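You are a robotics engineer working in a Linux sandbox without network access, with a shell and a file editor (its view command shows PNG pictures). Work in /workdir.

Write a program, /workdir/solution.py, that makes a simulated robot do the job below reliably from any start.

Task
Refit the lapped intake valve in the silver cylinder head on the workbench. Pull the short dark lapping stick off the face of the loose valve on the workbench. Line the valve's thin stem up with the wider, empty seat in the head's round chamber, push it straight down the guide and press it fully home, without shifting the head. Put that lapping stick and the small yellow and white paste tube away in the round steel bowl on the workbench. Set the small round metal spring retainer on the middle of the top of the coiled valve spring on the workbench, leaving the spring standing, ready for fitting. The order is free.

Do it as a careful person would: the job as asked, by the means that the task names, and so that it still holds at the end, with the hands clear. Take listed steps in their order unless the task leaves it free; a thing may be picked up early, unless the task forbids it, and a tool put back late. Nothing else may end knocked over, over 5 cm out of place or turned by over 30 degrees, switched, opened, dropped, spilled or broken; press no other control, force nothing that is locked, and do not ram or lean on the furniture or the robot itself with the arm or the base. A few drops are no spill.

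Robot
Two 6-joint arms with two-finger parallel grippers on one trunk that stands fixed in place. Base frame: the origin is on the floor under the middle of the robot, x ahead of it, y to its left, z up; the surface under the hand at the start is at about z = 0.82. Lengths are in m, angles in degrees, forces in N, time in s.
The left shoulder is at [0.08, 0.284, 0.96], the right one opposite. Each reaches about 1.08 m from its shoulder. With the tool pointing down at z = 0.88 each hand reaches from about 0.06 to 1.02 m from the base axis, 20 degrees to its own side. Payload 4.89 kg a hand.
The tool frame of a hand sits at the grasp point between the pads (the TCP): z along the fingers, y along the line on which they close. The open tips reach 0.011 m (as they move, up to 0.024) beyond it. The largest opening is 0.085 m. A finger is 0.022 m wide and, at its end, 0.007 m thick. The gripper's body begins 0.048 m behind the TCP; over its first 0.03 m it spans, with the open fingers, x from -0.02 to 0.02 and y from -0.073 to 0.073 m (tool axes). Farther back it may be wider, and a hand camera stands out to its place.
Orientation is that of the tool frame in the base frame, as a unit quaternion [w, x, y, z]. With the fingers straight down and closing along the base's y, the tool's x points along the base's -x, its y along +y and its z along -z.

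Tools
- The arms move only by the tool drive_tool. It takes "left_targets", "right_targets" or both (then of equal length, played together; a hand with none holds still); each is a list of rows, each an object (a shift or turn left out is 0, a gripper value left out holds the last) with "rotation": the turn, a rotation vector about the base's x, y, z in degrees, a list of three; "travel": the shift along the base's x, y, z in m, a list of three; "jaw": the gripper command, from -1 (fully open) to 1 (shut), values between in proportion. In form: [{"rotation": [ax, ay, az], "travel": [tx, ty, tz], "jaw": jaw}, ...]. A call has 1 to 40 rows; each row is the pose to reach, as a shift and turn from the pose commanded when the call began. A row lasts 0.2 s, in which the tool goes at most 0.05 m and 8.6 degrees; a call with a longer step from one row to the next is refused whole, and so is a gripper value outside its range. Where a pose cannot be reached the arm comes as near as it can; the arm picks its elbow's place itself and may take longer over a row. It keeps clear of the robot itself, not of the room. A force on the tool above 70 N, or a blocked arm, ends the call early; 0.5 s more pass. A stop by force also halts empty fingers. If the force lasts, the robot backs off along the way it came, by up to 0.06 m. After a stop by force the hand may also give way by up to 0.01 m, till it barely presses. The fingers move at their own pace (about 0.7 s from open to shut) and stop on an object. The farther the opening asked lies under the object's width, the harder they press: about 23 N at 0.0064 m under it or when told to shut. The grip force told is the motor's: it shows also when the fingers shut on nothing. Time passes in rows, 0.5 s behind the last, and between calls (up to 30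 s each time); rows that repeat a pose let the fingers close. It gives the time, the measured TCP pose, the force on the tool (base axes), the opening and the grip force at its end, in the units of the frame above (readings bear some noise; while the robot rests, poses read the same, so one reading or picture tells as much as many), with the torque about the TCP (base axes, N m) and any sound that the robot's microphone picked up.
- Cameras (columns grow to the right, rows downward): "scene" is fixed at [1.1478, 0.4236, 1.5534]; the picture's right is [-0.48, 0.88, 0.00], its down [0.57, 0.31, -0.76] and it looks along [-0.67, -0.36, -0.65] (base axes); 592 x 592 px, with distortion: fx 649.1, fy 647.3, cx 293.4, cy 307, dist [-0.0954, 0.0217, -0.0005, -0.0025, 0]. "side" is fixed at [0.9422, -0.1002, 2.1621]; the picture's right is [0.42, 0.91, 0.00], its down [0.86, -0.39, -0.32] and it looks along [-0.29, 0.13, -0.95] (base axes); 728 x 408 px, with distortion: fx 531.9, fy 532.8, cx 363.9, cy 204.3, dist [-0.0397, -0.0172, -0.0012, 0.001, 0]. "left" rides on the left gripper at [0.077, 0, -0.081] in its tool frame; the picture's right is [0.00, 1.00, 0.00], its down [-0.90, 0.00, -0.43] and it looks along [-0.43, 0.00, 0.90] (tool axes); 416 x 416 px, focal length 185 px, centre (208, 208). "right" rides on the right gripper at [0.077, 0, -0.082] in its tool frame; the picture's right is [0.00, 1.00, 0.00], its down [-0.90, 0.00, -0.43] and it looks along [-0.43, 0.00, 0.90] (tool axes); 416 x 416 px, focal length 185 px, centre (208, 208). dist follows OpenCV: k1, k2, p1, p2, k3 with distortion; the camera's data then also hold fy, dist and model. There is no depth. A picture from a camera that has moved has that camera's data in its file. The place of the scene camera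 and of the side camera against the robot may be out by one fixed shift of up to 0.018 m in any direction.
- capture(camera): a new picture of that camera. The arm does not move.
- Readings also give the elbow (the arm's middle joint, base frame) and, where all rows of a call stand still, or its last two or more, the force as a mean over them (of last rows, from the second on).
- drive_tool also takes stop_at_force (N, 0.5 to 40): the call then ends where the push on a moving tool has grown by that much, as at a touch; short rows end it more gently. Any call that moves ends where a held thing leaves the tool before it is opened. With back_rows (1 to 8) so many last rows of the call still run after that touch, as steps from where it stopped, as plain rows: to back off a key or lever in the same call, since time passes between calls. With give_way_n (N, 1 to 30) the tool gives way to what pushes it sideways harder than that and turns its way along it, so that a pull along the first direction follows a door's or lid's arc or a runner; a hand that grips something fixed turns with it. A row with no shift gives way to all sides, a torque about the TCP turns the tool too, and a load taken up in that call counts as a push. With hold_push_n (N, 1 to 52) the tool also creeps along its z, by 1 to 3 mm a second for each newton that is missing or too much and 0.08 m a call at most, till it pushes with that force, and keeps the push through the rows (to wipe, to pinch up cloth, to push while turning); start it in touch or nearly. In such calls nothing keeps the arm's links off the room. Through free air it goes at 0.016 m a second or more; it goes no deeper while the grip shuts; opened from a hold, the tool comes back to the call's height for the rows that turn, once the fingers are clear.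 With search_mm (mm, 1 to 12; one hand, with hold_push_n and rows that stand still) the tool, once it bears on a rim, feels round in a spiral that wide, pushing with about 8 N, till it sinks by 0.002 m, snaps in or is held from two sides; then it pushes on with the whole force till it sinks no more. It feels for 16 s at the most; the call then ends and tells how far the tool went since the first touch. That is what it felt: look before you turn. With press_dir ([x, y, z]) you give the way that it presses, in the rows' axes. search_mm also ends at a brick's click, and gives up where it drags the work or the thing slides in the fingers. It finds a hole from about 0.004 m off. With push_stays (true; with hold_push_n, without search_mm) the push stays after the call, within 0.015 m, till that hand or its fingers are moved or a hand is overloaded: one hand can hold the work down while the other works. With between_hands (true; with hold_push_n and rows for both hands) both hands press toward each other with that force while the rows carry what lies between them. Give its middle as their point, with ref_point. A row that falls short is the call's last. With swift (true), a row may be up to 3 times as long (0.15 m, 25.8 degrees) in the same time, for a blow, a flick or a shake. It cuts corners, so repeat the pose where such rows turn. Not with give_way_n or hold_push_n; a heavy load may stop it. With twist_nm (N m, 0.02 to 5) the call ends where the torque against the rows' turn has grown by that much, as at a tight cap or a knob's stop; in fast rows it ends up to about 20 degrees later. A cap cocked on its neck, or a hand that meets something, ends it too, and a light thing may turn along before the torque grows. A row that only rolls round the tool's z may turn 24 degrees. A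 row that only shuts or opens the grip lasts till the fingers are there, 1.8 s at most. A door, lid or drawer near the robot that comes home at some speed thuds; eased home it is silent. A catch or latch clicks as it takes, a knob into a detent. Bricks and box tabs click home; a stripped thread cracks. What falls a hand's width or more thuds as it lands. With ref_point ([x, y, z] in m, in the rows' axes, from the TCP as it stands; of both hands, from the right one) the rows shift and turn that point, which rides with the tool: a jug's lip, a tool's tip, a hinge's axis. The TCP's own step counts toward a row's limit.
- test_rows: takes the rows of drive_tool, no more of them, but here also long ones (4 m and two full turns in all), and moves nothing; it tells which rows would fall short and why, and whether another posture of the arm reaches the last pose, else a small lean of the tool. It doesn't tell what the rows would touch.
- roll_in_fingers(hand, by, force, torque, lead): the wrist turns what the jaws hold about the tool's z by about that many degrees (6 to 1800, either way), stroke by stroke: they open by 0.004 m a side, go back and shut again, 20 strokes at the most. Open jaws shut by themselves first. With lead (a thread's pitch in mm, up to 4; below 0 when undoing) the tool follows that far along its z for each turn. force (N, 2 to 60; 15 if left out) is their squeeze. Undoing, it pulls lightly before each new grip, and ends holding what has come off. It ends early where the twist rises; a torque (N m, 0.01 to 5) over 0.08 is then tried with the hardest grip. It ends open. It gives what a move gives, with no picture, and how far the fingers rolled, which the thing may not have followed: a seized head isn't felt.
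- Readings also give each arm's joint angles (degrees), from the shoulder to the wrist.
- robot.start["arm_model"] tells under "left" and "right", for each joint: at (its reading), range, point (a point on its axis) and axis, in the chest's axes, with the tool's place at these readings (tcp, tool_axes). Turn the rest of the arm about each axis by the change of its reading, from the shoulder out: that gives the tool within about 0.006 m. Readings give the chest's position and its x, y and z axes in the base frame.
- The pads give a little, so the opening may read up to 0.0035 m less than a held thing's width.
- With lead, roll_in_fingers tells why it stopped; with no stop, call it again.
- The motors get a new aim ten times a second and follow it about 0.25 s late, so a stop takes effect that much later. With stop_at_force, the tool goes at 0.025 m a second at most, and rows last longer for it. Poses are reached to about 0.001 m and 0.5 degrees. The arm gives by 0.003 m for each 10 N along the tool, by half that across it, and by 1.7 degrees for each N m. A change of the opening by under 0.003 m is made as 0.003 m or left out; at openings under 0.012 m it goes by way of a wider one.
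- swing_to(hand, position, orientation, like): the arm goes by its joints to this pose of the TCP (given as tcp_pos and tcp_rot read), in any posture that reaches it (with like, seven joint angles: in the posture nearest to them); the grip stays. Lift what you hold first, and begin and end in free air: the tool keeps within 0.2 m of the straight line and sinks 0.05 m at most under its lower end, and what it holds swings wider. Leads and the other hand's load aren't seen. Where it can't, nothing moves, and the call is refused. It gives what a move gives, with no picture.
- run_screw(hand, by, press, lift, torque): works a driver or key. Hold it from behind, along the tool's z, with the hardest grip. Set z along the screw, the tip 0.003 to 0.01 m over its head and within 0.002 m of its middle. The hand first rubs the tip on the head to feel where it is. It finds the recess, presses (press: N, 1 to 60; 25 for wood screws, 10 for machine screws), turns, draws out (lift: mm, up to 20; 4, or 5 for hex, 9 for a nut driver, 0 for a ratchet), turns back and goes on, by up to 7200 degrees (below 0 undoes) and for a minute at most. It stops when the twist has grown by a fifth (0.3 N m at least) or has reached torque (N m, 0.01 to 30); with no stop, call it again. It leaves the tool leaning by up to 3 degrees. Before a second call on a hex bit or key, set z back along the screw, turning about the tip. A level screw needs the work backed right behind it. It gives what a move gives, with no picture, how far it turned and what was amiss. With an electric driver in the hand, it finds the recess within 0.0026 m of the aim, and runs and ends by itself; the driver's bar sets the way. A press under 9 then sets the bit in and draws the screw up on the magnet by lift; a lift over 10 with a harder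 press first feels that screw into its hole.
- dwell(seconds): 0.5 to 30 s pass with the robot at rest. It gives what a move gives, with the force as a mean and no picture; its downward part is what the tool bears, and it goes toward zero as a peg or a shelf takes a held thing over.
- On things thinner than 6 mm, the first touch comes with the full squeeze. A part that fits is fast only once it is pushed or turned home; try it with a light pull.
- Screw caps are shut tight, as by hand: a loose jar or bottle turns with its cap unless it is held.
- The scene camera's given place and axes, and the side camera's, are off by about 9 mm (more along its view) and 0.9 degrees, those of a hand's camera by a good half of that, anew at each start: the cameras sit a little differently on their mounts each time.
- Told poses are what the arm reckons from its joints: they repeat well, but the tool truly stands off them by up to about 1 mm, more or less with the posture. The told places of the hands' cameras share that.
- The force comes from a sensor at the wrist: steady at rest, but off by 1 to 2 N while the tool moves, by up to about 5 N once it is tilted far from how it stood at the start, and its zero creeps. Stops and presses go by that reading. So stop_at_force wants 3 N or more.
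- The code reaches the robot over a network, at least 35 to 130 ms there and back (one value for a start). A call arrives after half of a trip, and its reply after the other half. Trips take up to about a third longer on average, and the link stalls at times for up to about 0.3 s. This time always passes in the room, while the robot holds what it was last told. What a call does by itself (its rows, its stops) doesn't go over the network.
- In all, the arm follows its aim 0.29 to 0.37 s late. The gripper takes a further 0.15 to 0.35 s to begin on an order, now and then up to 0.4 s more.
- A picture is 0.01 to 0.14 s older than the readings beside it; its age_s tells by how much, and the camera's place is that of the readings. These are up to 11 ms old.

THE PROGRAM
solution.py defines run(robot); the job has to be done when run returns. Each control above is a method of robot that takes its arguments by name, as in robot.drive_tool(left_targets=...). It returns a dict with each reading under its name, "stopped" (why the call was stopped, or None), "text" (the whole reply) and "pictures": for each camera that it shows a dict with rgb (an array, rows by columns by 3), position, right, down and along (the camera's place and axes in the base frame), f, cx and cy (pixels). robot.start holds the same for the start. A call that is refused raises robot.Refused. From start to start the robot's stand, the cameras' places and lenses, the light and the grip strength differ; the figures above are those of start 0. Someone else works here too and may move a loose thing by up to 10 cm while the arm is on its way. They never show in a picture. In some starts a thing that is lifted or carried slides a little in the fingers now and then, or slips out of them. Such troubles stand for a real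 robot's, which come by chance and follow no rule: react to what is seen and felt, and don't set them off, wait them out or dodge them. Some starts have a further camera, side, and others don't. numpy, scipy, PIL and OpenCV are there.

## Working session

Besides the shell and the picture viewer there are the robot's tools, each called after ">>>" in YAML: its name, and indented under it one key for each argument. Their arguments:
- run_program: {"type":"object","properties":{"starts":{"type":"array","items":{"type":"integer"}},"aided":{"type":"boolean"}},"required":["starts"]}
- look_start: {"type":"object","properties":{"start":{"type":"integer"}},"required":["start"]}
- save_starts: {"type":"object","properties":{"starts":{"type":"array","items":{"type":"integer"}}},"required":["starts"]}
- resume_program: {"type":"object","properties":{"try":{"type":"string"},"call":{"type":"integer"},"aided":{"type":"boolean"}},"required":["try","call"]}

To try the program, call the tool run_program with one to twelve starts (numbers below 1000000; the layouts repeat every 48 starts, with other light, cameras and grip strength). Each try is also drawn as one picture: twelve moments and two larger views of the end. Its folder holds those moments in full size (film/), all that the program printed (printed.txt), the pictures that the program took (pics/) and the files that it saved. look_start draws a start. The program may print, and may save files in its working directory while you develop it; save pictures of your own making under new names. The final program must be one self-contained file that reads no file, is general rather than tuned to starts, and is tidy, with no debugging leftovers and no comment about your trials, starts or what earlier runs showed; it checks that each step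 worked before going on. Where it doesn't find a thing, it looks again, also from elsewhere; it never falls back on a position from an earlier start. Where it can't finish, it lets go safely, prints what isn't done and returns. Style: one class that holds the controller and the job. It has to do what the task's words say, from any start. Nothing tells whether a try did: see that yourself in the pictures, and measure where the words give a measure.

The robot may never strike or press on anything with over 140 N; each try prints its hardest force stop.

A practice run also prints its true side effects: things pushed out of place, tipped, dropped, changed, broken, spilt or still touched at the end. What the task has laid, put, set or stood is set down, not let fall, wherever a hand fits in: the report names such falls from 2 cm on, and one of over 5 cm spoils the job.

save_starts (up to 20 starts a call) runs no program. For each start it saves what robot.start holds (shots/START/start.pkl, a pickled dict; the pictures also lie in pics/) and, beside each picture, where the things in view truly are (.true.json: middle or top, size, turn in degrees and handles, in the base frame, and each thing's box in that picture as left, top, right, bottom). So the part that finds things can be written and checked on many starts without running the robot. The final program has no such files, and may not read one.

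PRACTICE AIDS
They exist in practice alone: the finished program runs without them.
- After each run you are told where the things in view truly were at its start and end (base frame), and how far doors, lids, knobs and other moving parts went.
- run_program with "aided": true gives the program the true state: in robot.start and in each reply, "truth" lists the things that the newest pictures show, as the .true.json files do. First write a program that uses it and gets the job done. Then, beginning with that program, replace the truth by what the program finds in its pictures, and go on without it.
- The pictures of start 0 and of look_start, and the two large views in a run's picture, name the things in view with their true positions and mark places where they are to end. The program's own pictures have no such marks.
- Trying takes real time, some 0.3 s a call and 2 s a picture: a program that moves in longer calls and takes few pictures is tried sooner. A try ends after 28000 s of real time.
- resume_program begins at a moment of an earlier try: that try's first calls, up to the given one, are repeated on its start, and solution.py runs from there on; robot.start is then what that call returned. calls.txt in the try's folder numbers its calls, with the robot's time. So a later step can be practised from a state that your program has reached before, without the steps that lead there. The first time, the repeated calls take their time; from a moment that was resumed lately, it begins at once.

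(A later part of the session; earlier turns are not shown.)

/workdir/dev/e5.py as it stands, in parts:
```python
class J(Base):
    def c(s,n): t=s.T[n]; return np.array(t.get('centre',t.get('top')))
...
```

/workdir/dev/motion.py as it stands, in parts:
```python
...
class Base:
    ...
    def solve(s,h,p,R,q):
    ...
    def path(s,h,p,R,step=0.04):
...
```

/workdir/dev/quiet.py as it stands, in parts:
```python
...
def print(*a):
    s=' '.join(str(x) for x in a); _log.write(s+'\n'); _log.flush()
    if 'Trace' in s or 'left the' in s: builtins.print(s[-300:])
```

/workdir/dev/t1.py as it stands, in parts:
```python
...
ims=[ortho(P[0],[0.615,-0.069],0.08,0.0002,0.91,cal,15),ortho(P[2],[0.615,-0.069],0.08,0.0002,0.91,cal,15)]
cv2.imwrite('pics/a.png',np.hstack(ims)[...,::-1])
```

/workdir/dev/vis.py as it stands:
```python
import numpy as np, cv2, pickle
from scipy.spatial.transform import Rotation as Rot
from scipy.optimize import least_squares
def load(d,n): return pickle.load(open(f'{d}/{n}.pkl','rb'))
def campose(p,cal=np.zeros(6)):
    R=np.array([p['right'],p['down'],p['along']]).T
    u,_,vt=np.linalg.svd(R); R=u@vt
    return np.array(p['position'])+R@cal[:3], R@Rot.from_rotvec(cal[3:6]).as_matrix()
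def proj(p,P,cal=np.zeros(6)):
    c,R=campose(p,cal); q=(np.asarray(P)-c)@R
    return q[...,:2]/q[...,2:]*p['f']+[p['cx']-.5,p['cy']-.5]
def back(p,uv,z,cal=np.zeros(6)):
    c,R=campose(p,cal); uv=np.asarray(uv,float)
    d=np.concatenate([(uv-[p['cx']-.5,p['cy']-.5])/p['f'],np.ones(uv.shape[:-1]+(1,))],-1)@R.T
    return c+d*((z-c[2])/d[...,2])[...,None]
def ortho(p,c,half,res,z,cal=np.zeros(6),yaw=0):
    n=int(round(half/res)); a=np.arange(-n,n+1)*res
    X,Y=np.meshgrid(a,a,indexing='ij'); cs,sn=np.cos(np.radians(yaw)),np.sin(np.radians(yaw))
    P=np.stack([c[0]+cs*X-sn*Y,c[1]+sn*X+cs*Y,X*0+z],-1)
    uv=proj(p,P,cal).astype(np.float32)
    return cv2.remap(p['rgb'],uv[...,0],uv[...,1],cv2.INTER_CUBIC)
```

>>> run_program:
  starts: [3,4,5,6,7,8,9,10]
  aided: true

```text
start 3: the program ran to its end; ended at 68 s after 43 calls; force stops 0; side effects: none; picture: runs/010_start3/film.png
truly, at the start (base frame, m): intake valve middle [0.585, 0.1, 0.835], turned -136.0 degrees; intake valve guide top [0.624, -0.058, 0.834], turned 15.0 degrees; lapping stick middle [0.648, 0.076, 0.829], turned -136.0 degrees; steel wash bowl middle [0.83, 0.06, 0.85], turned -90.0 degrees; valve paste tube middle [0.529, -0.22, 0.829], turned 10.0 degrees; spring retainer middle [0.43, 0.24, 0.823], turned -90.0 degrees; valve spring middle [0.55, 0.28, 0.838], turned -90.0 degrees; exhaust valve middle [0.63, -0.083, 0.867], turned 15.0 degrees; cylinder head middle [0.615, -0.069, 0.865], turned 15.0 degrees; tube cap middle [0.499, -0.22, 0.83], turned 10.0 degrees; cotton rag middle [0.578, 0.476, 0.821], its own corners [[0.47, 0.583, 0.822], [0.471, 0.367, 0.822], [0.689, 0.368, 0.821], [0.685, 0.588, 0.822]], 98% lying open; steel valve tray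 middle [0.75, 0.26, 0.842], turned -84.0 degrees
truly, at the end (base frame, m): intake valve middle [0.585, 0.098, 0.835], turned -131.0 degrees; intake valve guide top [0.624, -0.058, 0.834], turned 15.0 degrees; lapping stick middle [0.649, 0.079, 0.829], turned -132.0 degrees; steel wash bowl middle [0.83, 0.06, 0.85], turned -90.0 degrees; valve paste tube middle [0.627, 0.044, 0.823], turned 66.0 degrees; spring retainer middle [0.43, 0.24, 0.823], turned -90.0 degrees; valve spring middle [0.55, 0.28, 0.838], turned -90.0 degrees; tube cap middle [0.639, 0.07, 0.832], turned 66.0 degrees; exhaust valve middle [0.63, -0.083, 0.867], turned 15.0 degrees; cylinder head middle [0.615, -0.069, 0.865], turned 15.0 degrees; steel valve tray middle [0.75, 0.26, 0.842], turned -84.0 degrees; cotton rag middle [0.578, 0.476, 0.821], its own corners [[0.47, 0.583, 0.822], [0.471, 0.367, 0.822], [0.689, 0.368, 0.821], [0.685, 0.588, 0.822]], 98% lying open; oil can middle [0.87, -0.35, 0.913], turned 70.0 degrees; wire brush middle [0.658, -0.309, 0.828], turned -110.0 degrees; torch middle [0.88, 0.47, 0.842], turned -75.0 degrees
   TEXT 64.6 ['stopped in row 10 (right hand): the held thing left the tool; the commanded pose is now the measured one']
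py", line 93, in travel
    else: s.move(h,p,R,**k)
          ~~~~~~^^^^^^^^^^^
  File "solution.py", line 71, in move
    s.call('dwell',seconds=3); s.snap('side','lost'); raise RuntimeError('LOST')
                                                      ^^^^^^^^^^^^^^^^^^^^^^^^^^
RuntimeError: LOST

start 4: the program ran to its end; ended at 211 s after 162 calls; force stops 0; side effects: none; picture: runs/010_start4/film.png
truly, at the start (base frame, m): intake valve middle [0.585, 0.0, 0.835], turned -136.0 degrees; lapping stick middle [0.648, -0.024, 0.829], turned -136.0 degrees; steel wash bowl middle [0.83, -0.04, 0.85], turned -90.0 degrees; valve paste tube middle [0.529, -0.32, 0.829], turned 10.0 degrees; spring retainer middle [0.43, 0.14, 0.823], turned -90.0 degrees; valve spring middle [0.55, 0.18, 0.838], turned -90.0 degrees; exhaust valve middle [0.63, -0.183, 0.867], turned 15.0 degrees; cylinder head middle [0.615, -0.169, 0.865], turned 15.0 degrees; tube cap middle [0.499, -0.32, 0.83], turned 10.0 degrees; wire brush middle [0.658, -0.409, 0.828], turned -110.0 degrees; steel valve tray middle [0.75, 0.16, 0.842], turned -84.0 degrees; cotton rag middle [0.578, 0.376, 0.821], its own corners [[0.47, 0.482, 0.822], [0.471, 0.267, 0.822], [0.689, 0.268, 0.821], [0.685, 0.488, 0.822]], 98% lying open
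truly, at the end (base frame, m): intake valve middle [0.644, -0.163, 0.912], turned 102.0 degrees; lapping stick middle [0.821, -0.024, 0.833], turned -89.0 degrees; steel wash bowl middle [0.83, -0.04, 0.85], turned -90.0 degrees; valve paste tube middle [0.833, -0.054, 0.833], turned 16.0 degrees; spring retainer middle [0.55, 0.18, 0.859], turned -90.0 degrees; valve spring middle [0.55, 0.18, 0.838], turned -90.0 degrees; cotton rag middle [0.578, 0.376, 0.821], its own corners [[0.47, 0.482, 0.822], [0.471, 0.267, 0.822], [0.689, 0.268, 0.821], [0.685, 0.488, 0.822]], 98% lying open; wire brush middle [0.658, -0.409, 0.828], turned -110.0 degrees; exhaust valve middle [0.63, -0.183, 0.867], turned 15.0 degrees; cylinder head middle [0.615, -0.169, 0.865], turned 15.0 degrees; paint brush middle [0.55, -0.68, 0.827], turned -70.0 degrees; bottle cap middle [0.35, -0.8, 1.019], turned -90.0 degrees
truly, parts that move: left workbench drawer slides from 0 (shut) to 320 (open) mm: 0 at the start, 0 to 0 on the way, 0 at the end

start 5: the program ran to its end; ended at 90 s after 63 calls; force stops 0; side effects: none; picture: runs/010_start5/film.png
truly, at the start (base frame, m): intake valve middle [0.585, 0.05, 0.835], turned -136.0 degrees; intake valve guide top [0.624, -0.108, 0.834], turned 15.0 degrees; lapping stick middle [0.648, 0.026, 0.829], turned -136.0 degrees; steel wash bowl middle [0.83, 0.01, 0.85], turned -90.0 degrees; valve paste tube middle [0.529, -0.27, 0.829], turned 10.0 degrees; spring retainer middle [0.43, 0.19, 0.823], turned -90.0 degrees; valve spring middle [0.55, 0.23, 0.838], turned -90.0 degrees; exhaust valve middle [0.63, -0.133, 0.867], turned 15.0 degrees; cylinder head middle [0.615, -0.119, 0.865], turned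 15.0 degrees; tube cap middle [0.499, -0.27, 0.83], turned 10.0 degrees; cotton rag middle [0.578, 0.426, 0.821], its own corners [[0.47, 0.532, 0.822], [0.471, 0.317, 0.822], [0.689, 0.318, 0.821], [0.685, 0.538, 0.822]], 98% lying open; steel valve tray middle [0.75, 0.21, 0.842], turned -84.0 degrees; wire brush middle [0.658, -0.359, 0.828], turned -110.0 degrees
truly, at the end (base frame, m): intake valve middle [0.403, -0.146, 0.836], turned 122.0 degrees; intake valve guide top [0.624, -0.108, 0.834], turned 15.0 degrees; lapping stick middle [0.462, -0.116, 0.829], turned 122.0 degrees; steel wash bowl middle [0.83, 0.01, 0.85], turned -90.0 degrees; valve paste tube middle [0.836, 0.005, 0.833], turned 8.0 degrees; valve spring middle [0.55, 0.23, 0.838], turned -90.0 degrees; cylinder head middle [0.615, -0.119, 0.865], turned 15.0 degrees; exhaust valve middle [0.63, -0.133, 0.867], turned 15.0 degrees; steel valve tray middle [0.75, 0.21, 0.842], turned -84.0 degrees; wire brush middle [0.658, -0.359, 0.828], turned -110.0 degrees; tube cap middle [0.806, 0.006, 0.834], turned 8.0 degrees; bottle cap middle [0.35, -0.75, 1.019], turned -90.0 degrees; paint brush middle [0.55, -0.63, 0.827], turned -70.0 degrees; cotton rag middle [0.578, 0.426, 0.821], its own corners [[0.47, 0.532, 0.822], [0.471, 0.317, 0.822], [0.689, 0.318, 0.821], [0.685, 0.538, 0.822]], 98% lying open; labelled petrol bottle middle [0.35, -0.75, 0.921], turned -90.0 degrees
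   TEXT 86.6 ['stopped in row 7 (left hand): the held thing left the tool; the commanded pose is now the measured one']
0.014,RA); s.snap('left','vee_l')
    ~~~~~~^^^^^^^^^^^^^^^^^^^^^^^^^^^^^^^^^^^
  File "solution.py", line 71, in move
    s.call('dwell',seconds=3); s.snap('side','lost'); raise RuntimeError('LOST')
                                                      ^^^^^^^^^^^^^^^^^^^^^^^^^^
RuntimeError: LOST

start 6: the program ran to its end; ended at 213 s after 158 calls; force stops 0; side effects: none; picture: runs/010_start6/film.png
truly, at the start (base frame, m): intake valve middle [0.585, 0.1, 0.835], turned -136.0 degrees; intake valve guide top [0.624, -0.058, 0.834], turned 15.0 degrees; lapping stick middle [0.648, 0.076, 0.829], turned -136.0 degrees; steel wash bowl middle [0.83, 0.06, 0.85], turned -90.0 degrees; valve paste tube middle [0.529, -0.22, 0.829], turned 10.0 degrees; spring retainer middle [0.43, 0.24, 0.823], turned -90.0 degrees; valve spring middle [0.55, 0.28, 0.838], turned -90.0 degrees; exhaust valve middle [0.63, -0.083, 0.867], turned 15.0 degrees; cylinder head middle [0.615, -0.069, 0.865], turned 15.0 degrees; tube cap middle [0.499, -0.22, 0.83], turned 10.0 degrees; steel valve tray middle [0.75, 0.26, 0.842], turned -84.0 degrees; cotton rag middle [0.578, 0.476, 0.821], its own corners [[0.47, 0.582, 0.822], [0.471, 0.367, 0.822], [0.689, 0.368, 0.821], [0.685, 0.588, 0.822]], 98% lying open; wire brush middle [0.658, -0.309, 0.828], turned -110.0 degrees; torch middle [0.88, 0.47, 0.842], turned -75.0 degrees
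truly, at the end (base frame, m): intake valve middle [0.624, -0.058, 0.867], turned -13.0 degrees; intake valve guide top [0.624, -0.058, 0.834], turned 15.0 degrees; lapping stick middle [0.823, 0.076, 0.832], turned -90.0 degrees; steel wash bowl middle [0.83, 0.06, 0.85], turned -90.0 degrees; valve paste tube middle [0.836, 0.049, 0.833], turned 13.0 degrees; spring retainer middle [0.549, 0.281, 0.859], turned -90.0 degrees; valve spring middle [0.55, 0.28, 0.838], turned -90.0 degrees; cotton rag middle [0.578, 0.476, 0.821], its own corners [[0.47, 0.582, 0.822], [0.471, 0.367, 0.822], [0.689, 0.368, 0.821], [0.685, 0.588, 0.822]], 98% lying open; bottle cap middle [0.35, -0.7, 1.019], turned -90.0 degrees; wire brush middle [0.658, -0.309, 0.828], turned -110.0 degrees; paint brush middle [0.55, -0.58, 0.827], turned -70.0 degrees; labelled petrol bottle middle [0.35, -0.7, 0.921], turned -90.0 degrees; exhaust valve middle [0.63, -0.083, 0.867], turned 15.0 degrees; cylinder head middle [0.615, -0.069, 0.865], turned 15.0 degrees; steel valve tray middle [0.75, 0.26, 0.842], turned -84.0 degrees
truly, parts that move: left workbench drawer slides from 0 (shut) to 320 (open) mm: 0 at the start, 0 to 0 on the way, 0 at the end

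start 7: the program ran to its end; ended at 215 s after 158 calls; force stops 0; side effects: none; picture: runs/010_start7/film.png
truly, at the start (base frame, m): intake valve middle [0.585, 0.0, 0.835], turned -136.0 degrees; intake valve guide top [0.624, -0.158, 0.834], turned 15.0 degrees; lapping stick middle [0.648, -0.024, 0.829], turned -136.0 degrees; steel wash bowl middle [0.83, -0.04, 0.85], turned -90.0 degrees; valve paste tube middle [0.529, -0.32, 0.829], turned 10.0 degrees; spring retainer middle [0.43, 0.14, 0.823], turned -90.0 degrees; valve spring middle [0.55, 0.18, 0.838], turned -90.0 degrees; exhaust valve middle [0.63, -0.183, 0.867], turned 15.0 degrees; cylinder head middle [0.615, -0.169, 0.865], turned 15.0 degrees; tube cap middle [0.499, -0.32, 0.83], turned 10.0 degrees; wire brush middle [0.658, -0.409, 0.828], turned -110.0 degrees; cotton rag middle [0.578, 0.376, 0.821], its own corners [[0.47, 0.482, 0.822], [0.471, 0.267, 0.822], [0.689, 0.268, 0.821], [0.685, 0.488, 0.822]], 98% lying open; steel valve tray middle [0.75, 0.16, 0.842], turned -84.0 degrees
truly, at the end (base frame, m): intake valve middle [0.624, -0.158, 0.867], turned -15.0 degrees; lapping stick middle [0.822, -0.026, 0.831], turned -88.0 degrees; steel wash bowl middle [0.83, -0.04, 0.85], turned -90.0 degrees; valve paste tube middle [0.834, -0.05, 0.833], turned 13.0 degrees; spring retainer middle [0.479, 0.227, 0.859], turned -89.0 degrees; valve spring middle [0.479, 0.227, 0.838], turned -88.0 degrees; cotton rag middle [0.578, 0.376, 0.821], its own corners [[0.47, 0.482, 0.822], [0.471, 0.267, 0.822], [0.689, 0.268, 0.821], [0.685, 0.488, 0.822]], 98% lying open; wire brush middle [0.658, -0.409, 0.828], turned -110.0 degrees; exhaust valve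 middle [0.63, -0.183, 0.867], turned 15.0 degrees; cylinder head middle [0.615, -0.169, 0.865], turned 15.0 degrees; paint brush middle [0.55, -0.68, 0.827], turned -70.0 degrees; bottle cap middle [0.35, -0.8, 1.019], turned -90.0 degrees
truly, parts that move: left workbench drawer slides from 0 (shut) to 320 (open) mm: 0 at the start, 0 to 0 on the way, 0 at the end

start 8: the program ran to its end; ended at 213 s after 158 calls; force stops 0; side effects: none; picture: runs/010_start8/film.png
truly, at the start (base frame, m): intake valve middle [0.585, 0.05, 0.835], turned -136.0 degrees; intake valve guide top [0.624, -0.108, 0.834], turned 15.0 degrees; lapping stick middle [0.648, 0.026, 0.829], turned -136.0 degrees; steel wash bowl middle [0.83, 0.01, 0.85], turned -90.0 degrees; valve paste tube middle [0.529, -0.27, 0.829], turned 10.0 degrees; spring retainer middle [0.43, 0.19, 0.823], turned -90.0 degrees; valve spring middle [0.55, 0.23, 0.838], turned -90.0 degrees; exhaust valve middle [0.63, -0.133, 0.867], turned 15.0 degrees; cylinder head middle [0.615, -0.119, 0.865], turned 15.0 degrees; tube cap middle [0.499, -0.27, 0.83], turned 10.0 degrees; wire brush middle [0.658, -0.359, 0.828], turned -110.0 degrees; cotton rag middle [0.578, 0.426, 0.821], its own corners [[0.47, 0.532, 0.822], [0.471, 0.317, 0.822], [0.689, 0.318, 0.821], [0.685, 0.538, 0.822]], 98% lying open; steel valve tray middle [0.75, 0.21, 0.842], turned -84.0 degrees
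truly, at the end (base frame, m): intake valve middle [0.648, -0.118, 0.912], turned -98.0 degrees; lapping stick middle [0.822, 0.024, 0.831], turned -88.0 degrees; steel wash bowl middle [0.83, 0.01, 0.85], turned -90.0 degrees; valve paste tube middle [0.832, 0.0, 0.833], turned 14.0 degrees; spring retainer middle [0.55, 0.229, 0.859], turned -90.0 degrees; valve spring middle [0.55, 0.23, 0.838], turned -90.0 degrees; cotton rag middle [0.578, 0.426, 0.821], its own corners [[0.47, 0.532, 0.822], [0.471, 0.317, 0.822], [0.689, 0.318, 0.821], [0.685, 0.538, 0.822]], 98% lying open; wire brush middle [0.658, -0.359, 0.828], turned -110.0 degrees; exhaust valve middle [0.63, -0.133, 0.867], turned 15.0 degrees; cylinder head middle [0.615, -0.119, 0.865], turned 15.0 degrees; bottle cap middle [0.35, -0.75, 1.019], turned -90.0 degrees; paint brush middle [0.55, -0.63, 0.827], turned -70.0 degrees; labelled petrol bottle middle [0.35, -0.75, 0.921], turned -90.0 degrees; steel valve tray middle [0.75, 0.21, 0.842], turned -84.0 degrees

start 9: the program ran to its end; ended at 199 s after 147 calls; force stops 0; side effects: spring retainer tipped; picture: runs/010_start9/film.png
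truly, at the start (base frame, m): intake valve middle [0.585, 0.1, 0.835], turned -136.0 degrees; intake valve guide top [0.624, -0.058, 0.834], turned 15.0 degrees; lapping stick middle [0.648, 0.076, 0.829], turned -136.0 degrees; steel wash bowl middle [0.83, 0.06, 0.85], turned -90.0 degrees; valve paste tube middle [0.529, -0.22, 0.829], turned 10.0 degrees; spring retainer middle [0.43, 0.24, 0.823], turned -90.0 degrees; valve spring middle [0.55, 0.28, 0.838], turned -90.0 degrees; cotton rag middle [0.578, 0.476, 0.821], its own corners [[0.47, 0.583, 0.822], [0.471, 0.367, 0.822], [0.689, 0.368, 0.821], [0.685, 0.588, 0.822]], 98% lying open; steel valve tray middle [0.75, 0.26, 0.842], turned -84.0 degrees; exhaust valve middle [0.63, -0.083, 0.867], turned 15.0 degrees; cylinder head middle [0.615, -0.069, 0.865], turned 15.0 degrees; tube cap middle [0.499, -0.22, 0.83], turned 10.0 degrees; torch middle [0.88, 0.47, 0.842], turned -75.0 degrees
truly, at the end (base frame, m): intake valve middle [0.624, -0.058, 0.867], turned -22.0 degrees; lapping stick middle [0.823, 0.072, 0.831], turned -89.0 degrees; steel wash bowl middle [0.83, 0.06, 0.85], turned -90.0 degrees; valve paste tube middle [0.836, 0.051, 0.833], turned 10.0 degrees; spring retainer middle [0.571, 0.27, 0.823], turned 20.0 degrees; valve spring middle [0.55, 0.28, 0.838], turned -90.0 degrees; steel valve tray middle [0.75, 0.26, 0.842], turned -84.0 degrees; cotton rag middle [0.578, 0.476, 0.821], its own corners [[0.47, 0.583, 0.822], [0.471, 0.367, 0.822], [0.689, 0.368, 0.821], [0.685, 0.588, 0.822]], 98% lying open; tube cap middle [0.807, 0.051, 0.834], turned 10.0 degrees; torch middle [0.88, 0.47, 0.842], turned -75.0 degrees; bottle cap middle [0.35, -0.7, 1.019], turned -90.0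 degrees; left workbench drawer middle [0.397, 0.167, 0.67], slid to 0.0 (shut 0.0, open 0.32); wire brush middle [0.658, -0.309, 0.828], turned -110.0 degrees; paint brush middle [0.55, -0.58, 0.827], turned -70.0 degrees; cylinder head middle [0.615, -0.069, 0.865], turned 15.0 degrees; exhaust valve middle [0.63, -0.083, 0.867], turned 15.0 degrees
truly, parts that move: left workbench drawer slides from 0 (shut) to 320 (open) mm: 0 at the start, 0 to 0 on the way, 0 at the end
   TEXT 195.3 ['stopped in row 6 (left hand): the held thing left the tool; the commanded pose is now the measured one']
('valve spring')
                           ~~~~~~^^^^^^^^^^^^^^^^^^^^^^^^^^^^^
  File "solution.py", line 71, in move
    s.call('dwell',seconds=3); s.snap('side','lost'); raise RuntimeError('LOST')
                                                      ^^^^^^^^^^^^^^^^^^^^^^^^^^
RuntimeError: LOST

start 10: the program ran to its end; ended at 213 s after 158 calls; force stops 0; side effects: none; picture: runs/010_start10/film.png
truly, at the start (base frame, m): intake valve middle [0.585, 0.0, 0.835], turned -136.0 degrees; intake valve guide top [0.624, -0.158, 0.834], turned 15.0 degrees; lapping stick middle [0.648, -0.024, 0.829], turned -136.0 degrees; steel wash bowl middle [0.83, -0.04, 0.85], turned -90.0 degrees; valve paste tube middle [0.529, -0.32, 0.829], turned 10.0 degrees; spring retainer middle [0.43, 0.14, 0.823], turned -90.0 degrees; valve spring middle [0.55, 0.18, 0.838], turned -90.0 degrees; exhaust valve middle [0.63, -0.183, 0.867], turned 15.0 degrees; cylinder head middle [0.615, -0.169, 0.865], turned 15.0 degrees; tube cap middle [0.499, -0.32, 0.83], turned 10.0 degrees; cotton rag middle [0.578, 0.376, 0.821], its own corners [[0.47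, 0.482, 0.822], [0.471, 0.267, 0.822], [0.689, 0.268, 0.821], [0.685, 0.488, 0.822]], 98% lying open; wire brush middle [0.658, -0.409, 0.828], turned -110.0 degrees; steel valve tray middle [0.75, 0.16, 0.842], turned -84.0 degrees
truly, at the end (base frame, m): intake valve middle [0.624, -0.158, 0.867], turned -11.0 degrees; intake valve guide top [0.624, -0.158, 0.834], turned 15.0 degrees; lapping stick middle [0.824, -0.025, 0.831], turned -82.0 degrees; steel wash bowl middle [0.83, -0.04, 0.85], turned -90.0 degrees; valve paste tube middle [0.831, -0.05, 0.833], turned 14.0 degrees; spring retainer middle [0.551, 0.18, 0.859], turned -90.0 degrees; valve spring middle [0.55, 0.18, 0.838], turned -90.0 degrees; cotton rag middle [0.578, 0.376, 0.821], its own corners [[0.47, 0.482, 0.822], [0.471, 0.267, 0.822], [0.689, 0.268, 0.821], [0.685, 0.488, 0.822]], 98% lying open; wire brush middle [0.658, -0.409, 0.828], turned -110.0 degrees; exhaust valve middle [0.63, -0.183, 0.867], turned 15.0 degrees; cylinder head middle [0.615, -0.169, 0.865], turned 15.0 degrees; paint brush middle [0.55, -0.68, 0.827], turned -70.0 degrees
```

```bash
cd /workdir; for s in 4; do echo == $s; sed -n '/snap valve_top/,/snap head_done/p' runs/010_start$s/log.txt | cut -c1-170; done
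```

```text
== 4
   snap valve_top
t=78.3 left [ 0.596  -0.0034  0.8949] e [0.4 0.6 0.7] F [0.2, -0.4, 0.7] w 0.0304 g 0.0 
   snap valve_hover0
t=81.0 left [ 0.5919 -0.0027  0.8474] e [ 0.2 -0.1 -1. ] F [0.0, -0.3, 1.0] w 0.0304 g 0.1 
   snap valve_at
t=82.5 left jaw 0 -> 0.0048 g 20.8 F [0.0, -0.4, 0.9]
t=83.5 left [ 0.5912 -0.0026  0.8635] e [-0.7  0.1  0.1] F [-0.4, -0.9, -0.4] w 0.0048 g 20.8 
   MOVED intake valve [0.585, 0.0, 0.835] -> [0.585, 0.0, 0.851] -136.0 -136.0 95 95
   MOVED lapping stick [0.648, -0.024, 0.829] -> [0.647, -0.024, 0.845] -136.0 -137.0 95 95
   snap valve_held
t=85.7 left [0.4499 0.0118 0.8635] e [ 1.1 -0.   0.6] F [-1.0, -1.4, 0.5] w 0.0048 g 21.1 
   MOVED intake valve [0.585, 0.0, 0.851] -> [0.441, 0.006, 0.854] -136.0 -115.0 95 90
   MOVED lapping stick [0.647, -0.024, 0.845] -> [0.501, -0.022, 0.854] -137.0 -115.0 95 90
   snap vee_l
t=88.1 right [ 0.4585 -0.1288  0.9667] e [ 0.1 -0.4  0.6] F [-1.1, 2.1, -0.7] w 0.025 g 0.0 
t=89.2 right [ 0.4766 -0.0899  0.9232] e [ 0.2  0.1 -0.5] F [-0.9, 2.0, -0.9] w 0.025 g 0.1 
   snap vee_far
t=90.4 right [ 0.4904 -0.0576  0.8884] e [-0.9  0.3  0. ] F [-0.9, 1.6, -1.1] w 0.025 g 0.0 
   snap vee_near
t=91.8 right [ 0.5002 -0.0353  0.8643] e [ 0.4 -0.4 -0. ] F [-1.2, 1.7, -1.2] w 0.025 g 0.1 
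t=93.3 right jaw 0 -> 0.0077 g 23.7 F [-0.7, 2.7, -0.9]
   TEXT 95.2 ['heard: pop']
t=95.2 right [ 0.5228 -0.0458  0.8642] e [ 0.  -0.3  0.1] F [-1.0, 2.1, -1.4] w 0.0077 g 23.5 
   MOVED lapping stick [0.501, -0.023, 0.853] -> [0.524, -0.034, 0.853] -115.0 -115.0 90 90
   snap pulled
t=97.6 right [ 0.5514 -0.0472  0.8835] e [-0.2 -0.2  0.5] F [-0.2, 0.0, -0.3] w 0.0077 g 23.8 
   MOVED lapping stick [0.524, -0.034, 0.853] -> [0.547, -0.047, 0.868] -115.0 -90.0 90 90
   snap pulled2
t=98.8 right [ 0.552  -0.0469  0.9546] e [ 0.6  0.3 -0.4] F [0.3, 0.1, 0.1] w 0.0077 g 23.5 
t=100.9 right [ 0.8003 -0.0604  0.9553] e [ 0.3 -0.4  0.3] F [0.0, 0.2, -0.2] w 0.0077 g 23.9 
   MOVED lapping stick [0.547, -0.047, 0.868] -> [0.798, -0.061, 0.939] -90.0 -74.0 90 84
   snap bowl_s_look
t=102.3 right [ 0.8251 -0.0219  0.93  ] e [0.1 0.1 0. ] F [-0.2, -0.1, 0.0] w 0.0077 g 23.6 
   MOVED lapping stick [0.798, -0.061, 0.939] -> [0.821, -0.021, 0.914] -74.0 -90.0 84 90
   snap bowl_s_over
t=103.5 right [ 0.8247 -0.0216  0.8647] e [-0.3  0.4 -0.3] F [0.2, 0.1, 0.5] w 0.0077 g 24.1 
   TEXT 105.3 ["stopped in row 6 (right hand): the force on the tool changed by as much as was asked; the commanded pose now lies on the row's line, as far along as the t
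t=105.3 right [ 0.8243 -0.0224  0.8513] e [-0.7 -0.4 16.3] F [0.8, 0.0, 0.4] w 0.0077 g 23.6 STOP
t=106.6 right jaw 0.0157 -> 0.0157 g 0.0 F [0.3, 0.5, 0.2]
t=107.7 right [ 0.8253 -0.0218  0.9304] e [0.3 0.2 0.4] F [0.3, -0.2, 0.0] w 0.0157 g 0.1 
t=109.2 right [ 0.8196 -0.0398  0.9747] e [-0.4  0.2 -0.3] F [0.4, 0.4, -0.4] w 0.0157 g 0.1 
   MOVED lapping stick [0.821, -0.021, 0.914] -> [0.821, -0.024, 0.833] -90.0 -89.0 90 95
   MOVED valve paste tube [0.831, -0.045, 0.833] -> [0.833, -0.054, 0.833] 11.0 16.0 87 87
   MOVED tube cap [0.801, -0.046, 0.834] -> [0.803, -0.057, 0.834] 11.0 16.0 87 87
   snap bowl_s_after
t=111.8 right [ 0.4997 -0.1204  1.0296] e [-0.3 -0.4 -0.4] F [0.3, -0.3, 0.2] w 0.0157 g 0.0 
t=115.2 left [0.4828 0.0185 0.8678] e [ 0.2  0.6 -0.3] F [-1.0, -1.8, 0.3] w 0.0048 g 21.2 
   MOVED intake valve [0.44, 0.006, 0.854] -> [0.481, 0.014, 0.853] -116.0 -130.0 91 47
   snap roll_l
t=119.6 right [ 0.4343 -0.0857  0.9638] e [0.2 0.2 0.9] F [-0.8, 2.1, -1.0] w 0.0403 g 0.0 
t=122.1 right [ 0.4528 -0.0478  0.92  ] e [ 0.7 -0.3 -0.4] F [-0.9, 2.2, -0.8] w 0.0403 g 0.0 
   snap face_side
t=124.9 right [ 0.4517 -0.0477  0.9201] e [-0.4 -0.2 -0.3] F [-0.7, 2.4, -1.5] w 0.0403 g 0.0 
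   snap face_on
t=126.2 right [ 0.4654 -0.0184  0.8892] e [-0.2  0.6 -0.2] F [-0.9, 2.4, -1.2] w 0.0403 g 0.0 
t=127.6 right jaw 0 -> 0.0243 g 23.9 F [0.8, 1.2, -0.8]
t=129.1 left jaw 0.03 -> 0.0301 g 0.0 F [-0.7, -1.5, 0.5]
t=130.2 left [0.4946 0.043  0.8967] e [ 0.2 -1.1  0.6] F [-0.6, -1.0, 0.4] w 0.0301 g 0.0 
t=131.2 right [ 0.4657 -0.0185  0.89  ] e [ 0.1 -0.1  0.1] F [-0.7, 2.2, -1.3] w 0.0243 g 24.1 
   snap stem_0
   snap stem_own_0
t=141.4 right [ 0.4655 -0.0184  0.8889] e [-0.2  0.1 -1.1] F [-0.8, 2.2, -1.4] w 0.0243 g 23.9 
   snap stem_-60
   snap stem_own_-60
t=149.0 right [ 0.4657 -0.0186  0.8889] e [ 0.2 -0.2  0. ] F [-0.9, 2.0, -1.2] w 0.0243 g 23.6 
   MOVED intake valve [0.48, 0.015, 0.853] -> [0.482, 0.014, 0.853] 167.0 -31.0 46 45
   snap stem_90
   snap stem_own_90
t=150.2 left [0.5088 0.0758 0.9317] e [-0.7  0.9 -0.3] F [-0.9, -1.3, 0.7] w 0.0301 g 0.0 
t=151.1 left [0.5092 0.0755 0.9553] e [ 0.4 -0.3  0.3] F [-0.4, -1.6, 0.4] w 0.0301 g 0.1 
t=155.5 left [0.4201 0.3802 1.0795] e [ 0.1  0.2 -0.5] F [-0.6, -0.6, 0.5] w 0.0301 g 0.0 
t=158.0 right [ 0.5537 -0.0382  0.9257] e [-0.3 -0.2  0.7] F [0.0, 0.2, -0.2] w 0.0243 g 23.3 
   MOVED intake valve [0.482, 0.014, 0.853] -> [0.554, -0.038, 0.874] -31.0 -11.0 45 2
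   snap carry0
t=159.4 right [ 0.5529 -0.0385  1.0104] e [-0.8 -0.3 -0.3] F [0.3, 0.0, -0.2] w 0.0243 g 24.0 
t=161.1 right [ 0.7016 -0.1577  1.0109] e [0.6 0.3 0.9] F [0.0, 0.2, -0.4] w 0.0243 g 23.6 
   MOVED intake valve [0.554, -0.038, 0.874] -> [0.703, -0.157, 0.959] -11.0 -11.0 2 2
   snap head_top
t=162.3 right [ 0.6243 -0.1583  1.0042] e [ 0.3 -0.3 -0.8] F [0.9, 0.0, -0.1] w 0.0243 g 24.3 
   MOVED intake valve [0.703, -0.157, 0.959] -> [0.625, -0.157, 0.953] -11.0 -11.0 2 2
   snap head_hover
off [ 0.0007  0.0013 -0.0512]
t=163.3 right [ 0.6232 -0.1591  0.9663] e [-0.1  0.2  0.1] F [0.0, -0.1, -0.2] w 0.0243 g 23.8 
   TEXT 164.7 ["stopped in row 4 (right hand): the force on the tool changed by as much as was asked; the commanded pose now lies on the row's line, as far along as the t
t=164.7 right [ 0.6235 -0.1591  0.9632] e [ 0.3  0.  33.2] F [0.1, -0.1, 0.0] w 0.0243 g 24.0 STOP
t=165.6 right [ 0.6235 -0.1593  0.9645] e [ 0.  -0.2  0.3] F [0.2, -0.2, -0.1] w 0.0243 g 23.9 
t=166.9 right jaw 0.034 -> 0.0346 g 0.0 F [0.2, -0.1, -0.1]
t=168.0 right [ 0.6226 -0.1587  0.9843] e [-0.9  0.6 -0.3] F [-0.2, -0.1, 0.0] w 0.0346 g 0.1 
t=169.3 right [ 0.6243 -0.1585  0.9503] e [ 0.3 -0.5  0.3] F [0.2, -0.1, 0.3] w 0.0 g 17.9 
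   MOVED intake valve [0.625, -0.157, 0.953] -> [0.644, -0.161, 0.912] -11.0 95.0 2 90
   snap press0
   TEXT 172.5 ["stopped in row 12 (right hand): the force on the tool changed by as much as was asked; the commanded pose now lies on the row's line, as far along as the 
t=172.5 right [ 0.6247 -0.1578  0.9275] e [ 0.7  0.2 12.5] F [-0.5, -0.1, 2.6] w 0.0 g 17.3 STOP
t=173.4 right [ 0.6243 -0.1578  0.9613] e [-0.4  0.  -1.2] F [-0.1, -0.1, 0.0] w 0.0 g 17.7 
t=174.9 right [ 0.7014 -0.1579  0.9604] e [0.4 0.1 0.4] F [0.0, -0.2, -0.2] w 0.0 g 17.1 
   MOVED intake valve [0.644, -0.161, 0.912] -> [0.644, -0.163, 0.912] 95.0 102.0 90 90
   snap head_done
```

```bash
cd /workdir && for s in 8; do echo == $s; sed -n '/snap roll_l/,/snap head_done/p' runs/010_start$s/log.txt | cut -c1-170; done; echo == 7; grep -B4 -A3 'MOVED valve spring' runs/010_start7/log.txt | cut -c1-170
```

```text
== 8
   snap roll_l
t=122.7 right [ 0.4343 -0.0358  0.9632] e [0.2 0.1 0.3] F [0.1, 0.3, 1.5] w 0.0404 g 0.0 
t=125.3 right [0.4521 0.0026 0.9198] e [ 0.   0.1 -0.6] F [0.0, 0.2, 2.1] w 0.0404 g 0.0 
   snap face_side
t=128.0 right [0.4522 0.0024 0.9203] e [ 0.1 -0.1 -0.1] F [-0.3, 0.1, 1.2] w 0.0404 g 0.1 
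   snap face_on
t=129.4 right [0.4646 0.0301 0.891 ] e [-0.   0.1  0.6] F [0.1, -0.3, 1.3] w 0.0404 g 0.0 
t=130.9 right jaw 0 -> 0.0244 g 26.6 F [1.2, -1.3, 1.6]
t=132.5 left jaw 0.03 -> 0.03 g 0.0 F [1.2, -1.2, -0.3]
t=133.7 left [0.4947 0.0932 0.8967] e [ 0.  -0.9  0.5] F [1.2, -0.9, -0.3] w 0.03 g 0.1 
t=134.6 right [0.4646 0.0302 0.8909] e [0.1 0.  0. ] F [-0.3, 0.1, 2.0] w 0.0244 g 26.7 
   snap stem_0
   snap stem_own_0
t=144.9 right [0.4648 0.0302 0.8912] e [0.2 0.  0.3] F [-0.2, -0.1, 1.7] w 0.0244 g 27.0 
   snap stem_-60
   snap stem_own_-60
t=152.6 right [0.4647 0.0306 0.8903] e [-0.1  0.4 -0.9] F [0.0, 0.5, 1.6] w 0.0244 g 26.6 
   snap stem_90
   snap stem_own_90
t=153.9 left [0.5096 0.1256 0.9317] e [-0.1  0.4 -0.4] F [0.4, -0.7, -0.6] w 0.03 g 0.1 
t=154.9 left [0.5097 0.1257 0.9552] e [0.1 0.1 0.2] F [1.3, -1.3, -0.8] w 0.03 g 0.1 
t=159.2 left [0.4196 0.3798 1.0798] e [-0.4 -0.2 -0.2] F [-0.4, 0.0, 0.2] w 0.03 g 0.0 
t=161.6 right [0.5536 0.0114 0.9258] e [-0.4 -0.6  0.8] F [-0.5, 0.4, -0.3] w 0.0244 g 26.3 
   MOVED intake valve [0.481, 0.064, 0.854] -> [0.555, 0.011, 0.874] -33.0 -11.0 45 1
   snap carry0
t=163.1 right [0.5538 0.0115 1.0102] e [ 0.2  0.1 -0.6] F [-1.0, 0.4, 0.5] w 0.0244 g 26.7 
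t=164.8 right [ 0.7006 -0.1075  1.0101] e [-0.4  0.5  0.1] F [-0.9, 0.8, 0.3] w 0.0244 g 26.9 
   MOVED intake valve [0.555, 0.011, 0.874] -> [0.702, -0.108, 0.958] -11.0 -11.0 1 1
   snap head_top
t=166.1 right [ 0.6243 -0.1089  1.0046] e [ 0.3 -0.9 -0.4] F [-0.1, 0.5, -0.1] w 0.0244 g 26.8 
   MOVED intake valve [0.702, -0.108, 0.958] -> [0.626, -0.109, 0.953] -11.0 -11.0 1 1
   snap head_hover
off [ 0.0017 -0.0001 -0.0516]
t=167.1 right [ 0.6222 -0.1073  0.9675] e [-0.1  0.6  0.9] F [0.1, 1.1, 0.3] w 0.0244 g 27.1 
   TEXT 168.5 ["stopped in row 4 (right hand): the force on the tool changed by as much as was asked; the commanded pose now lies on the row's line, as far along as the t
t=168.5 right [ 0.6227 -0.1073  0.9625] e [ 0.5  0.  32.5] F [-0.3, 0.7, 0.4] w 0.0244 g 27.0 STOP
t=169.5 right [ 0.623  -0.1074  0.9643] e [ 0.3 -0.1  0.8] F [-0.4, 1.1, -0.2] w 0.0244 g 27.0 
t=170.8 right jaw 0.034 -> 0.0344 g 0.0 F [-0.6, 0.7, 0.1]
t=171.8 right [ 0.6227 -0.1071  0.9844] e [-0.3  0.3  0.1] F [-0.4, 0.9, 0.0] w 0.0344 g 0.1 
t=173.2 right [ 0.6238 -0.1087  0.95  ] e [-0.2 -0.7  0. ] F [-0.2, 0.8, 0.6] w 0.0 g 20.6 
   MOVED intake valve [0.626, -0.109, 0.953] -> [0.648, -0.118, 0.912] -11.0 -96.0 1 90
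   snap press0
t=176.4 right [ 0.6248 -0.1064  0.9231] e [0.8 1.6 8.1] F [-1.4, 2.3, 15.9] w 0.0 g 17.2 
t=177.4 right [ 0.624  -0.1076  0.9497] e [-0.8 -1.2 -8.4] F [-0.4, 0.7, 0.0] w 0.0 g 20.1 
t=178.7 right [ 0.7011 -0.1084  0.9598] e [ 0.1 -0.4 -0.2] F [-0.7, 1.2, 0.4] w 0.0 g 19.7 
   snap head_done
== 7
   snap spring_top0
t=189.0 left [0.6265 0.1806 0.9547] e [-0.3 -0.1 -0.3] F [-0.1, 1.2, -0.5] w 0.034 g 0.1 
t=190.6 left [0.5075 0.1404 0.9547] e [ 0.5  0.4 -0.3] F [0.9, 0.3, -0.2] w 0.034 g 0.2 
t=191.7 left [0.5067 0.1398 0.9005] e [-0.3 -0.2  0.5] F [-0.3, 0.9, -0.6] w 0.034 g 0.1 
   MOVED valve spring [0.55, 0.18, 0.838] -> [0.509, 0.207, 0.838] -90.0 -89.0 0 0
   snap ret_top
t=193.2 left [0.4306 0.1397 0.875 ] e [ 0.6 -0.3  0. ] F [-0.1, 1.3, -0.4] w 0.034 g 0.1 
   MOVED valve spring [0.509, 0.207, 0.838] -> [0.479, 0.227, 0.838] -89.0 -88.0 0 0
   snap ret_hover0
t=194.2 left [0.4298 0.1397 0.8502] e [-0.2 -0.3  0.2] F [0.0, 1.3, -0.6] w 0.034 g 0.1 
   TEXT 196.8 ["stopped in row 10 (left hand): the force on the tool changed by as much as was asked; the commanded pose now lies on the row's line, as far along as the t
```

```bash
cd /workdir && cat > dev/cal.py <<'E'
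import sys,glob,time,pickle,numpy as np,cv2
from scipy.optimize import least_squares
sys.path.insert(0,'dev')
from vis import load
def turn(v): return cv2.Rodrigues(np.asarray(v,float))[0]
def mk(p):
    R=np.array([p['right'],p['down'],p['along']]).T; u,_,vt=np.linalg.svd(R)
    img=np.log(p['rgb'].astype(np.float32)+8)
    vv,uu=np.mgrid[:416,:416]; w=p['state'][p['cam']+'_width']
    free=(vv<228+0.5*np.maximum(0,np.abs(uu-208)-w*750-25)).astype(np.float32)
    return dict(img=img,eye=np.array(p['position']),axes=u@vt,f=p['f'],c=np.array([p['cx']-.5,p['cy']-.5]),free=free)
def mounted(v,m): return dict(v,eye=v['eye']+v['axes']@m[:3],axes=v['axes']@turn(m[3:6]))
def project(v,P):
    q=(P-v['eye'])@v['axes']; return q[...,:2]/np.maximum(q[...,2:],1e-3)*v['f']+v['c']
def sample(img,uv,mode=cv2.INTER_LINEAR):
    uv=uv.astype(np.float32); return cv2.remap(img,uv[...,0],uv[...,1],mode)
def grid(c,half,res,z):
    a=np.arange(-half,half+res/2,res); X,Y=np.meshgrid(c[0]+a,c[1]+a,indexing='ij'); return np.dstack([X,Y,np.full_like(X,z)])
def blur(a,s): return cv2.GaussianBlur(a,(0,0),s)
def calibrate(views,c,table=0.82):
    m=np.zeros(7); res=0.001
    for search in (20,4,2):
        P=grid(c,0.16,res,table+m[6]); flats=[]
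        for v in views:
            w=mounted(v,m); uv=project(w,P); L=sample(v['img'].mean(2),uv,cv2.INTER_CUBIC)
            far=np.linalg.norm(P-w['eye'],axis=2)
            ok=cv2.erode(sample(v['free'],uv)*(far<0.34).astype(np.float32),np.ones((41,41)),borderValue=0)>0.99
            flats.append((blur(L,1)-blur(L,5),ok))
        obs=[]
        for a in range(len(views)):
            for b in range(a):
                (A,oa),(B,ob)=flats[a],flats[b]; k=16; n=k+search
                for i in range(n,len(P)-n,16):
                    for j in range(n,len(P)-n,16):
                        if not(oa[i,j] and ob[i,j]): continue
                        S=cv2.matchTemplate(B[i-n:i+n+1,j-n:j+n+1],A[i-k:i+k+1,j-k:j+k+1],cv2.TM_CCOEFF_NORMED)
                        y,x=np.unravel_index(S.argmax(),S.shape)
                        if S[y,x]<0.75 or not(0<y<2*search and 0<x<2*search): continue
                        s=S[y-1:y+2,x-1:x+2]; g=np.array([s[2,1]-s[0,1],s[1,2]-s[1,0]])/2; xy=(s[2,2]+s[0,0]-s[0,2]-s[2,0])/4
                        H=-np.array([[s[2,1]+s[0,1]-2*s[1,1],xy],[xy,s[1,2]+s[1,0]-2*s[1,1]]])
                        if np.linalg.eigvalsh(H)[0]<0.01: continue
                        d=(np.linalg.solve(H,g)+[y-search,x-search])*res
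                        obs.append((a,b,project(mounted(views[a],m),P[i,j]),project(mounted(views[b],m),P[i,j]+[*d,0]),np.linalg.cholesky(H/0.1)))
        A,B,ua,ub,W=map(np.array,zip(*obs))
        def err(m):
            ws=[mounted(v,m) for v in views]; eye=np.array([w['eye'] for w in ws]); ax=np.array([w['axes'] for w in ws])
            def hit(I,uv):
                d=np.einsum('nij,nj->ni',ax[I],np.c_[(uv-views[0]['c'])/views[0]['f'],np.ones(len(uv))])
                return (eye[I]+d*((table+m[6]-eye[I][:,2])/d[:,2])[:,None])[:,:2]
            return np.r_[np.einsum('ni,nij->nj',hit(A,ua)-hit(B,ub),W).ravel()/0.0003,m/[.01,.01,.01,.02,.02,.02,.01]]
        if search==20: m=least_squares(err,m,loss='soft_l1',x_scale=1e-3).x
        r=least_squares(err,m,loss='cauchy',x_scale=1e-3); m=r.x
    return m,len(obs),np.median(np.abs(r.fun))*0.3,np.sqrt(np.diag(np.linalg.inv(r.jac.T@r.jac)))
if __name__=='__main__':
    np.set_printoptions(precision=2,suppress=True,linewidth=200); out={}
    for d in sorted(glob.glob('runs/009*')+glob.glob('runs/010*')):
        for h,sg in(('left',1),('right',-1)):
            t=time.time(); vs=[mk(load(d,f'cal_{h}_{i}')) for i in range(6)]
            m,n,e,sd=calibrate(vs,[0.43,0.25*sg]); out[d,h]=m
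            m2=calibrate(vs[:4],[0.43,0.25*sg])[0]
            print(d[5:],h,m[:3]*1e3,np.degrees(m[3:6]),'z %.2f'%(m[6]*1e3),n,'%.2f'%e,'| 4 views',(m2-m)[[0,1,2,6]]*1e3,'%.1fs'%(time.time()-t))
    print(sd*1e3); pickle.dump(out,open('dev/cal.pkl','wb'))
E
python3 dev/cal.py
```

```text
009_start11 left [4.19 0.44 8.91] [-0.37  0.21 -0.13] z -0.02 863 0.18 | 4 views [ -1.    32.15 -66.56  74.39] 1.8s
009_start11 right [-4.15 -1.15  4.2 ] [ 0.44 -0.3  -0.23] z -0.00 415 0.13 | 4 views [  1.21  28.15 -60.46  65.95] 1.6s
009_start2 left [-4.86 -2.1  -1.36] [ 0.2  -0.33 -0.17] z 0.08 876 0.14 | 4 views [ 0.46  0.61 -0.91  1.57] 1.7s
009_start2 right [ 4.11 -0.87  6.  ] [-0.39  0.42 -0.1 ] z -1.81 689 0.12 | 4 views [  0.29 -22.55  47.17 -51.86] 1.7s
010_start10 left [ -3.72  -2.02 -10.68] [ 0.02 -0.02 -0.29] z 0.15 696 0.12 | 4 views [-0.09 -0.17 -0.98 -0.3 ] 1.6s
010_start10 right [-1.11 -4.98  7.07] [0.07 0.18 0.57] z -1.45 388 0.14 | 4 views [ 0.03  3.61 -7.13  8.37] 1.5s
010_start3 left [-0.48 -1.71 -5.28] [-0.1   0.02 -0.  ] z 0.46 906 0.14 | 4 views [  0.7   -5.27   9.94 -12.32] 1.7s
010_start3 right [-3.51  1.63  1.63] [ 0.11 -0.09 -0.41] z -1.09 729 0.13 | 4 views [ 0.84 -0.44  1.09 -1.02] 1.6s
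010_start4 left [-0.91 -1.11  5.82] [-0.34  0.15 -0.21] z 0.42 817 0.17 | 4 views [ -0.51  24.15 -49.56  56.86] 1.7s
010_start4 right [-1.07  0.27 -1.7 ] [-0.1   0.02 -0.18] z -0.69 728 0.12 | 4 views [ 0.81 -3.12  6.56 -7.03] 1.6s
010_start5 left [ 7.45 -0.45 -2.14] [-0.1  -0.2  -0.36] z -0.02 829 0.13 | 4 views [ -1.05 -11.7   24.57 -26.97] 1.7s
010_start5 right [-6.67 -1.59 -5.94] [-0.05  0.03  0.18] z -0.90 705 0.10 | 4 views [ 1.1  -1.41  3.46 -3.02] 1.6s
010_start6 left [-3.19 -3.31  2.71] [-0.11  0.31  0.29] z -0.82 909 0.15 | 4 views [  0.12  43.08 -90.06 100.68] 1.7s
010_start6 right [ 3.11  0.29 -0.04] [-0.25  0.24 -0.08] z -0.65 741 0.14 | 4 views [ 0.09 -0.24  1.68 -0.89] 1.7s
010_start7 left [-5.63  6.21 -7.74] [-0.31 -0.44  0.05] z 1.71 436 0.14 | 4 views [ 0.4  -3.22  5.25 -6.94] 1.5s
010_start7 right [ 0.91  1.61 -5.57] [-0.29  0.27 -0.3 ] z -1.94 576 0.11 | 4 views [ 0.13 -0.39  1.06 -1.1 ] 1.5s
010_start8 left [-0.79  8.9   4.65] [-0.08  0.05  0.07] z 2.03 496 0.16 | 4 views [ 0.37  0.17 -1.37  0.76] 1.6s
010_start8 right [-7.8   2.93 -1.12] [-0.01 -0.1   0.14] z 0.59 626 0.15 | 4 views [  0.59  -8.62  18.72 -20.34] 1.6s
010_start9 left [ 3.21  3.83 -4.73] [-0.59  0.21  0.14] z -0.65 832 0.13 | 4 views [ 0.55 -0.07  1.57 -0.61] 1.7s
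010_start9 right [ 2.81  1.39 -1.54] [0.18 0.3  0.17] z -2.11 416 0.15 | 4 views [ 0.76  0.64 -1.76  2.28] 1.5s
[0.11 0.15 0.07 0.41 0.36 0.25 0.27]
```

```bash
cd /workdir && cat > dev/t2.py <<'E'
import sys; sys.path.insert(0,'dev')
from cal import *
C=pickle.load(open('dev/cal.pkl','rb'))
ims=[]
for d in ['runs/009_start2','runs/010_start6','runs/010_start7']:
  row=[]
  for n in ['head_top','head_done']:
    p=load(d,n); v=mounted(mk(p),C[d,'right']); G=np.array(p['truth']['intake valve guide']['top'])
    a=np.arange(-0.1,0.06,0.0004); b=np.arange(-0.09,0.06,0.0004); X,Y=np.meshgrid(a,b,indexing='ij'); t=np.radians(15)
    P=np.dstack([G[0]+np.cos(t)*X-np.sin(t)*Y,G[1]+np.sin(t)*X+np.cos(t)*Y,X*0+0.91+C[d,'right'][6]])
    im=sample(p['rgb'],project(v,P),cv2.INTER_CUBIC)[...,::-1].copy()
    for k in range(-10,7): 
        r=int((k*0.01+0.1)/0.0004); cv2.line(im,(0,r),(8,r),(0,255,255)); cv2.putText(im,str(k*10),(9,r+4),0,0.35,(0,255,255))
    for k in range(-9,7): 
        r=int((k*0.01+0.09)/0.0004); cv2.line(im,(r,399),(r,392),(0,255,255)); cv2.putText(im,str(k),(r-6,388),0,0.35,(0,255,255))
    row.append(im)
  ims.append(np.vstack(row))
cv2.imwrite('pics/a.png',cv2.resize(np.hstack(ims),None,fx=1.3,fy=1.3))
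E
python3 dev/t2.py
```

```text
(no output)
```

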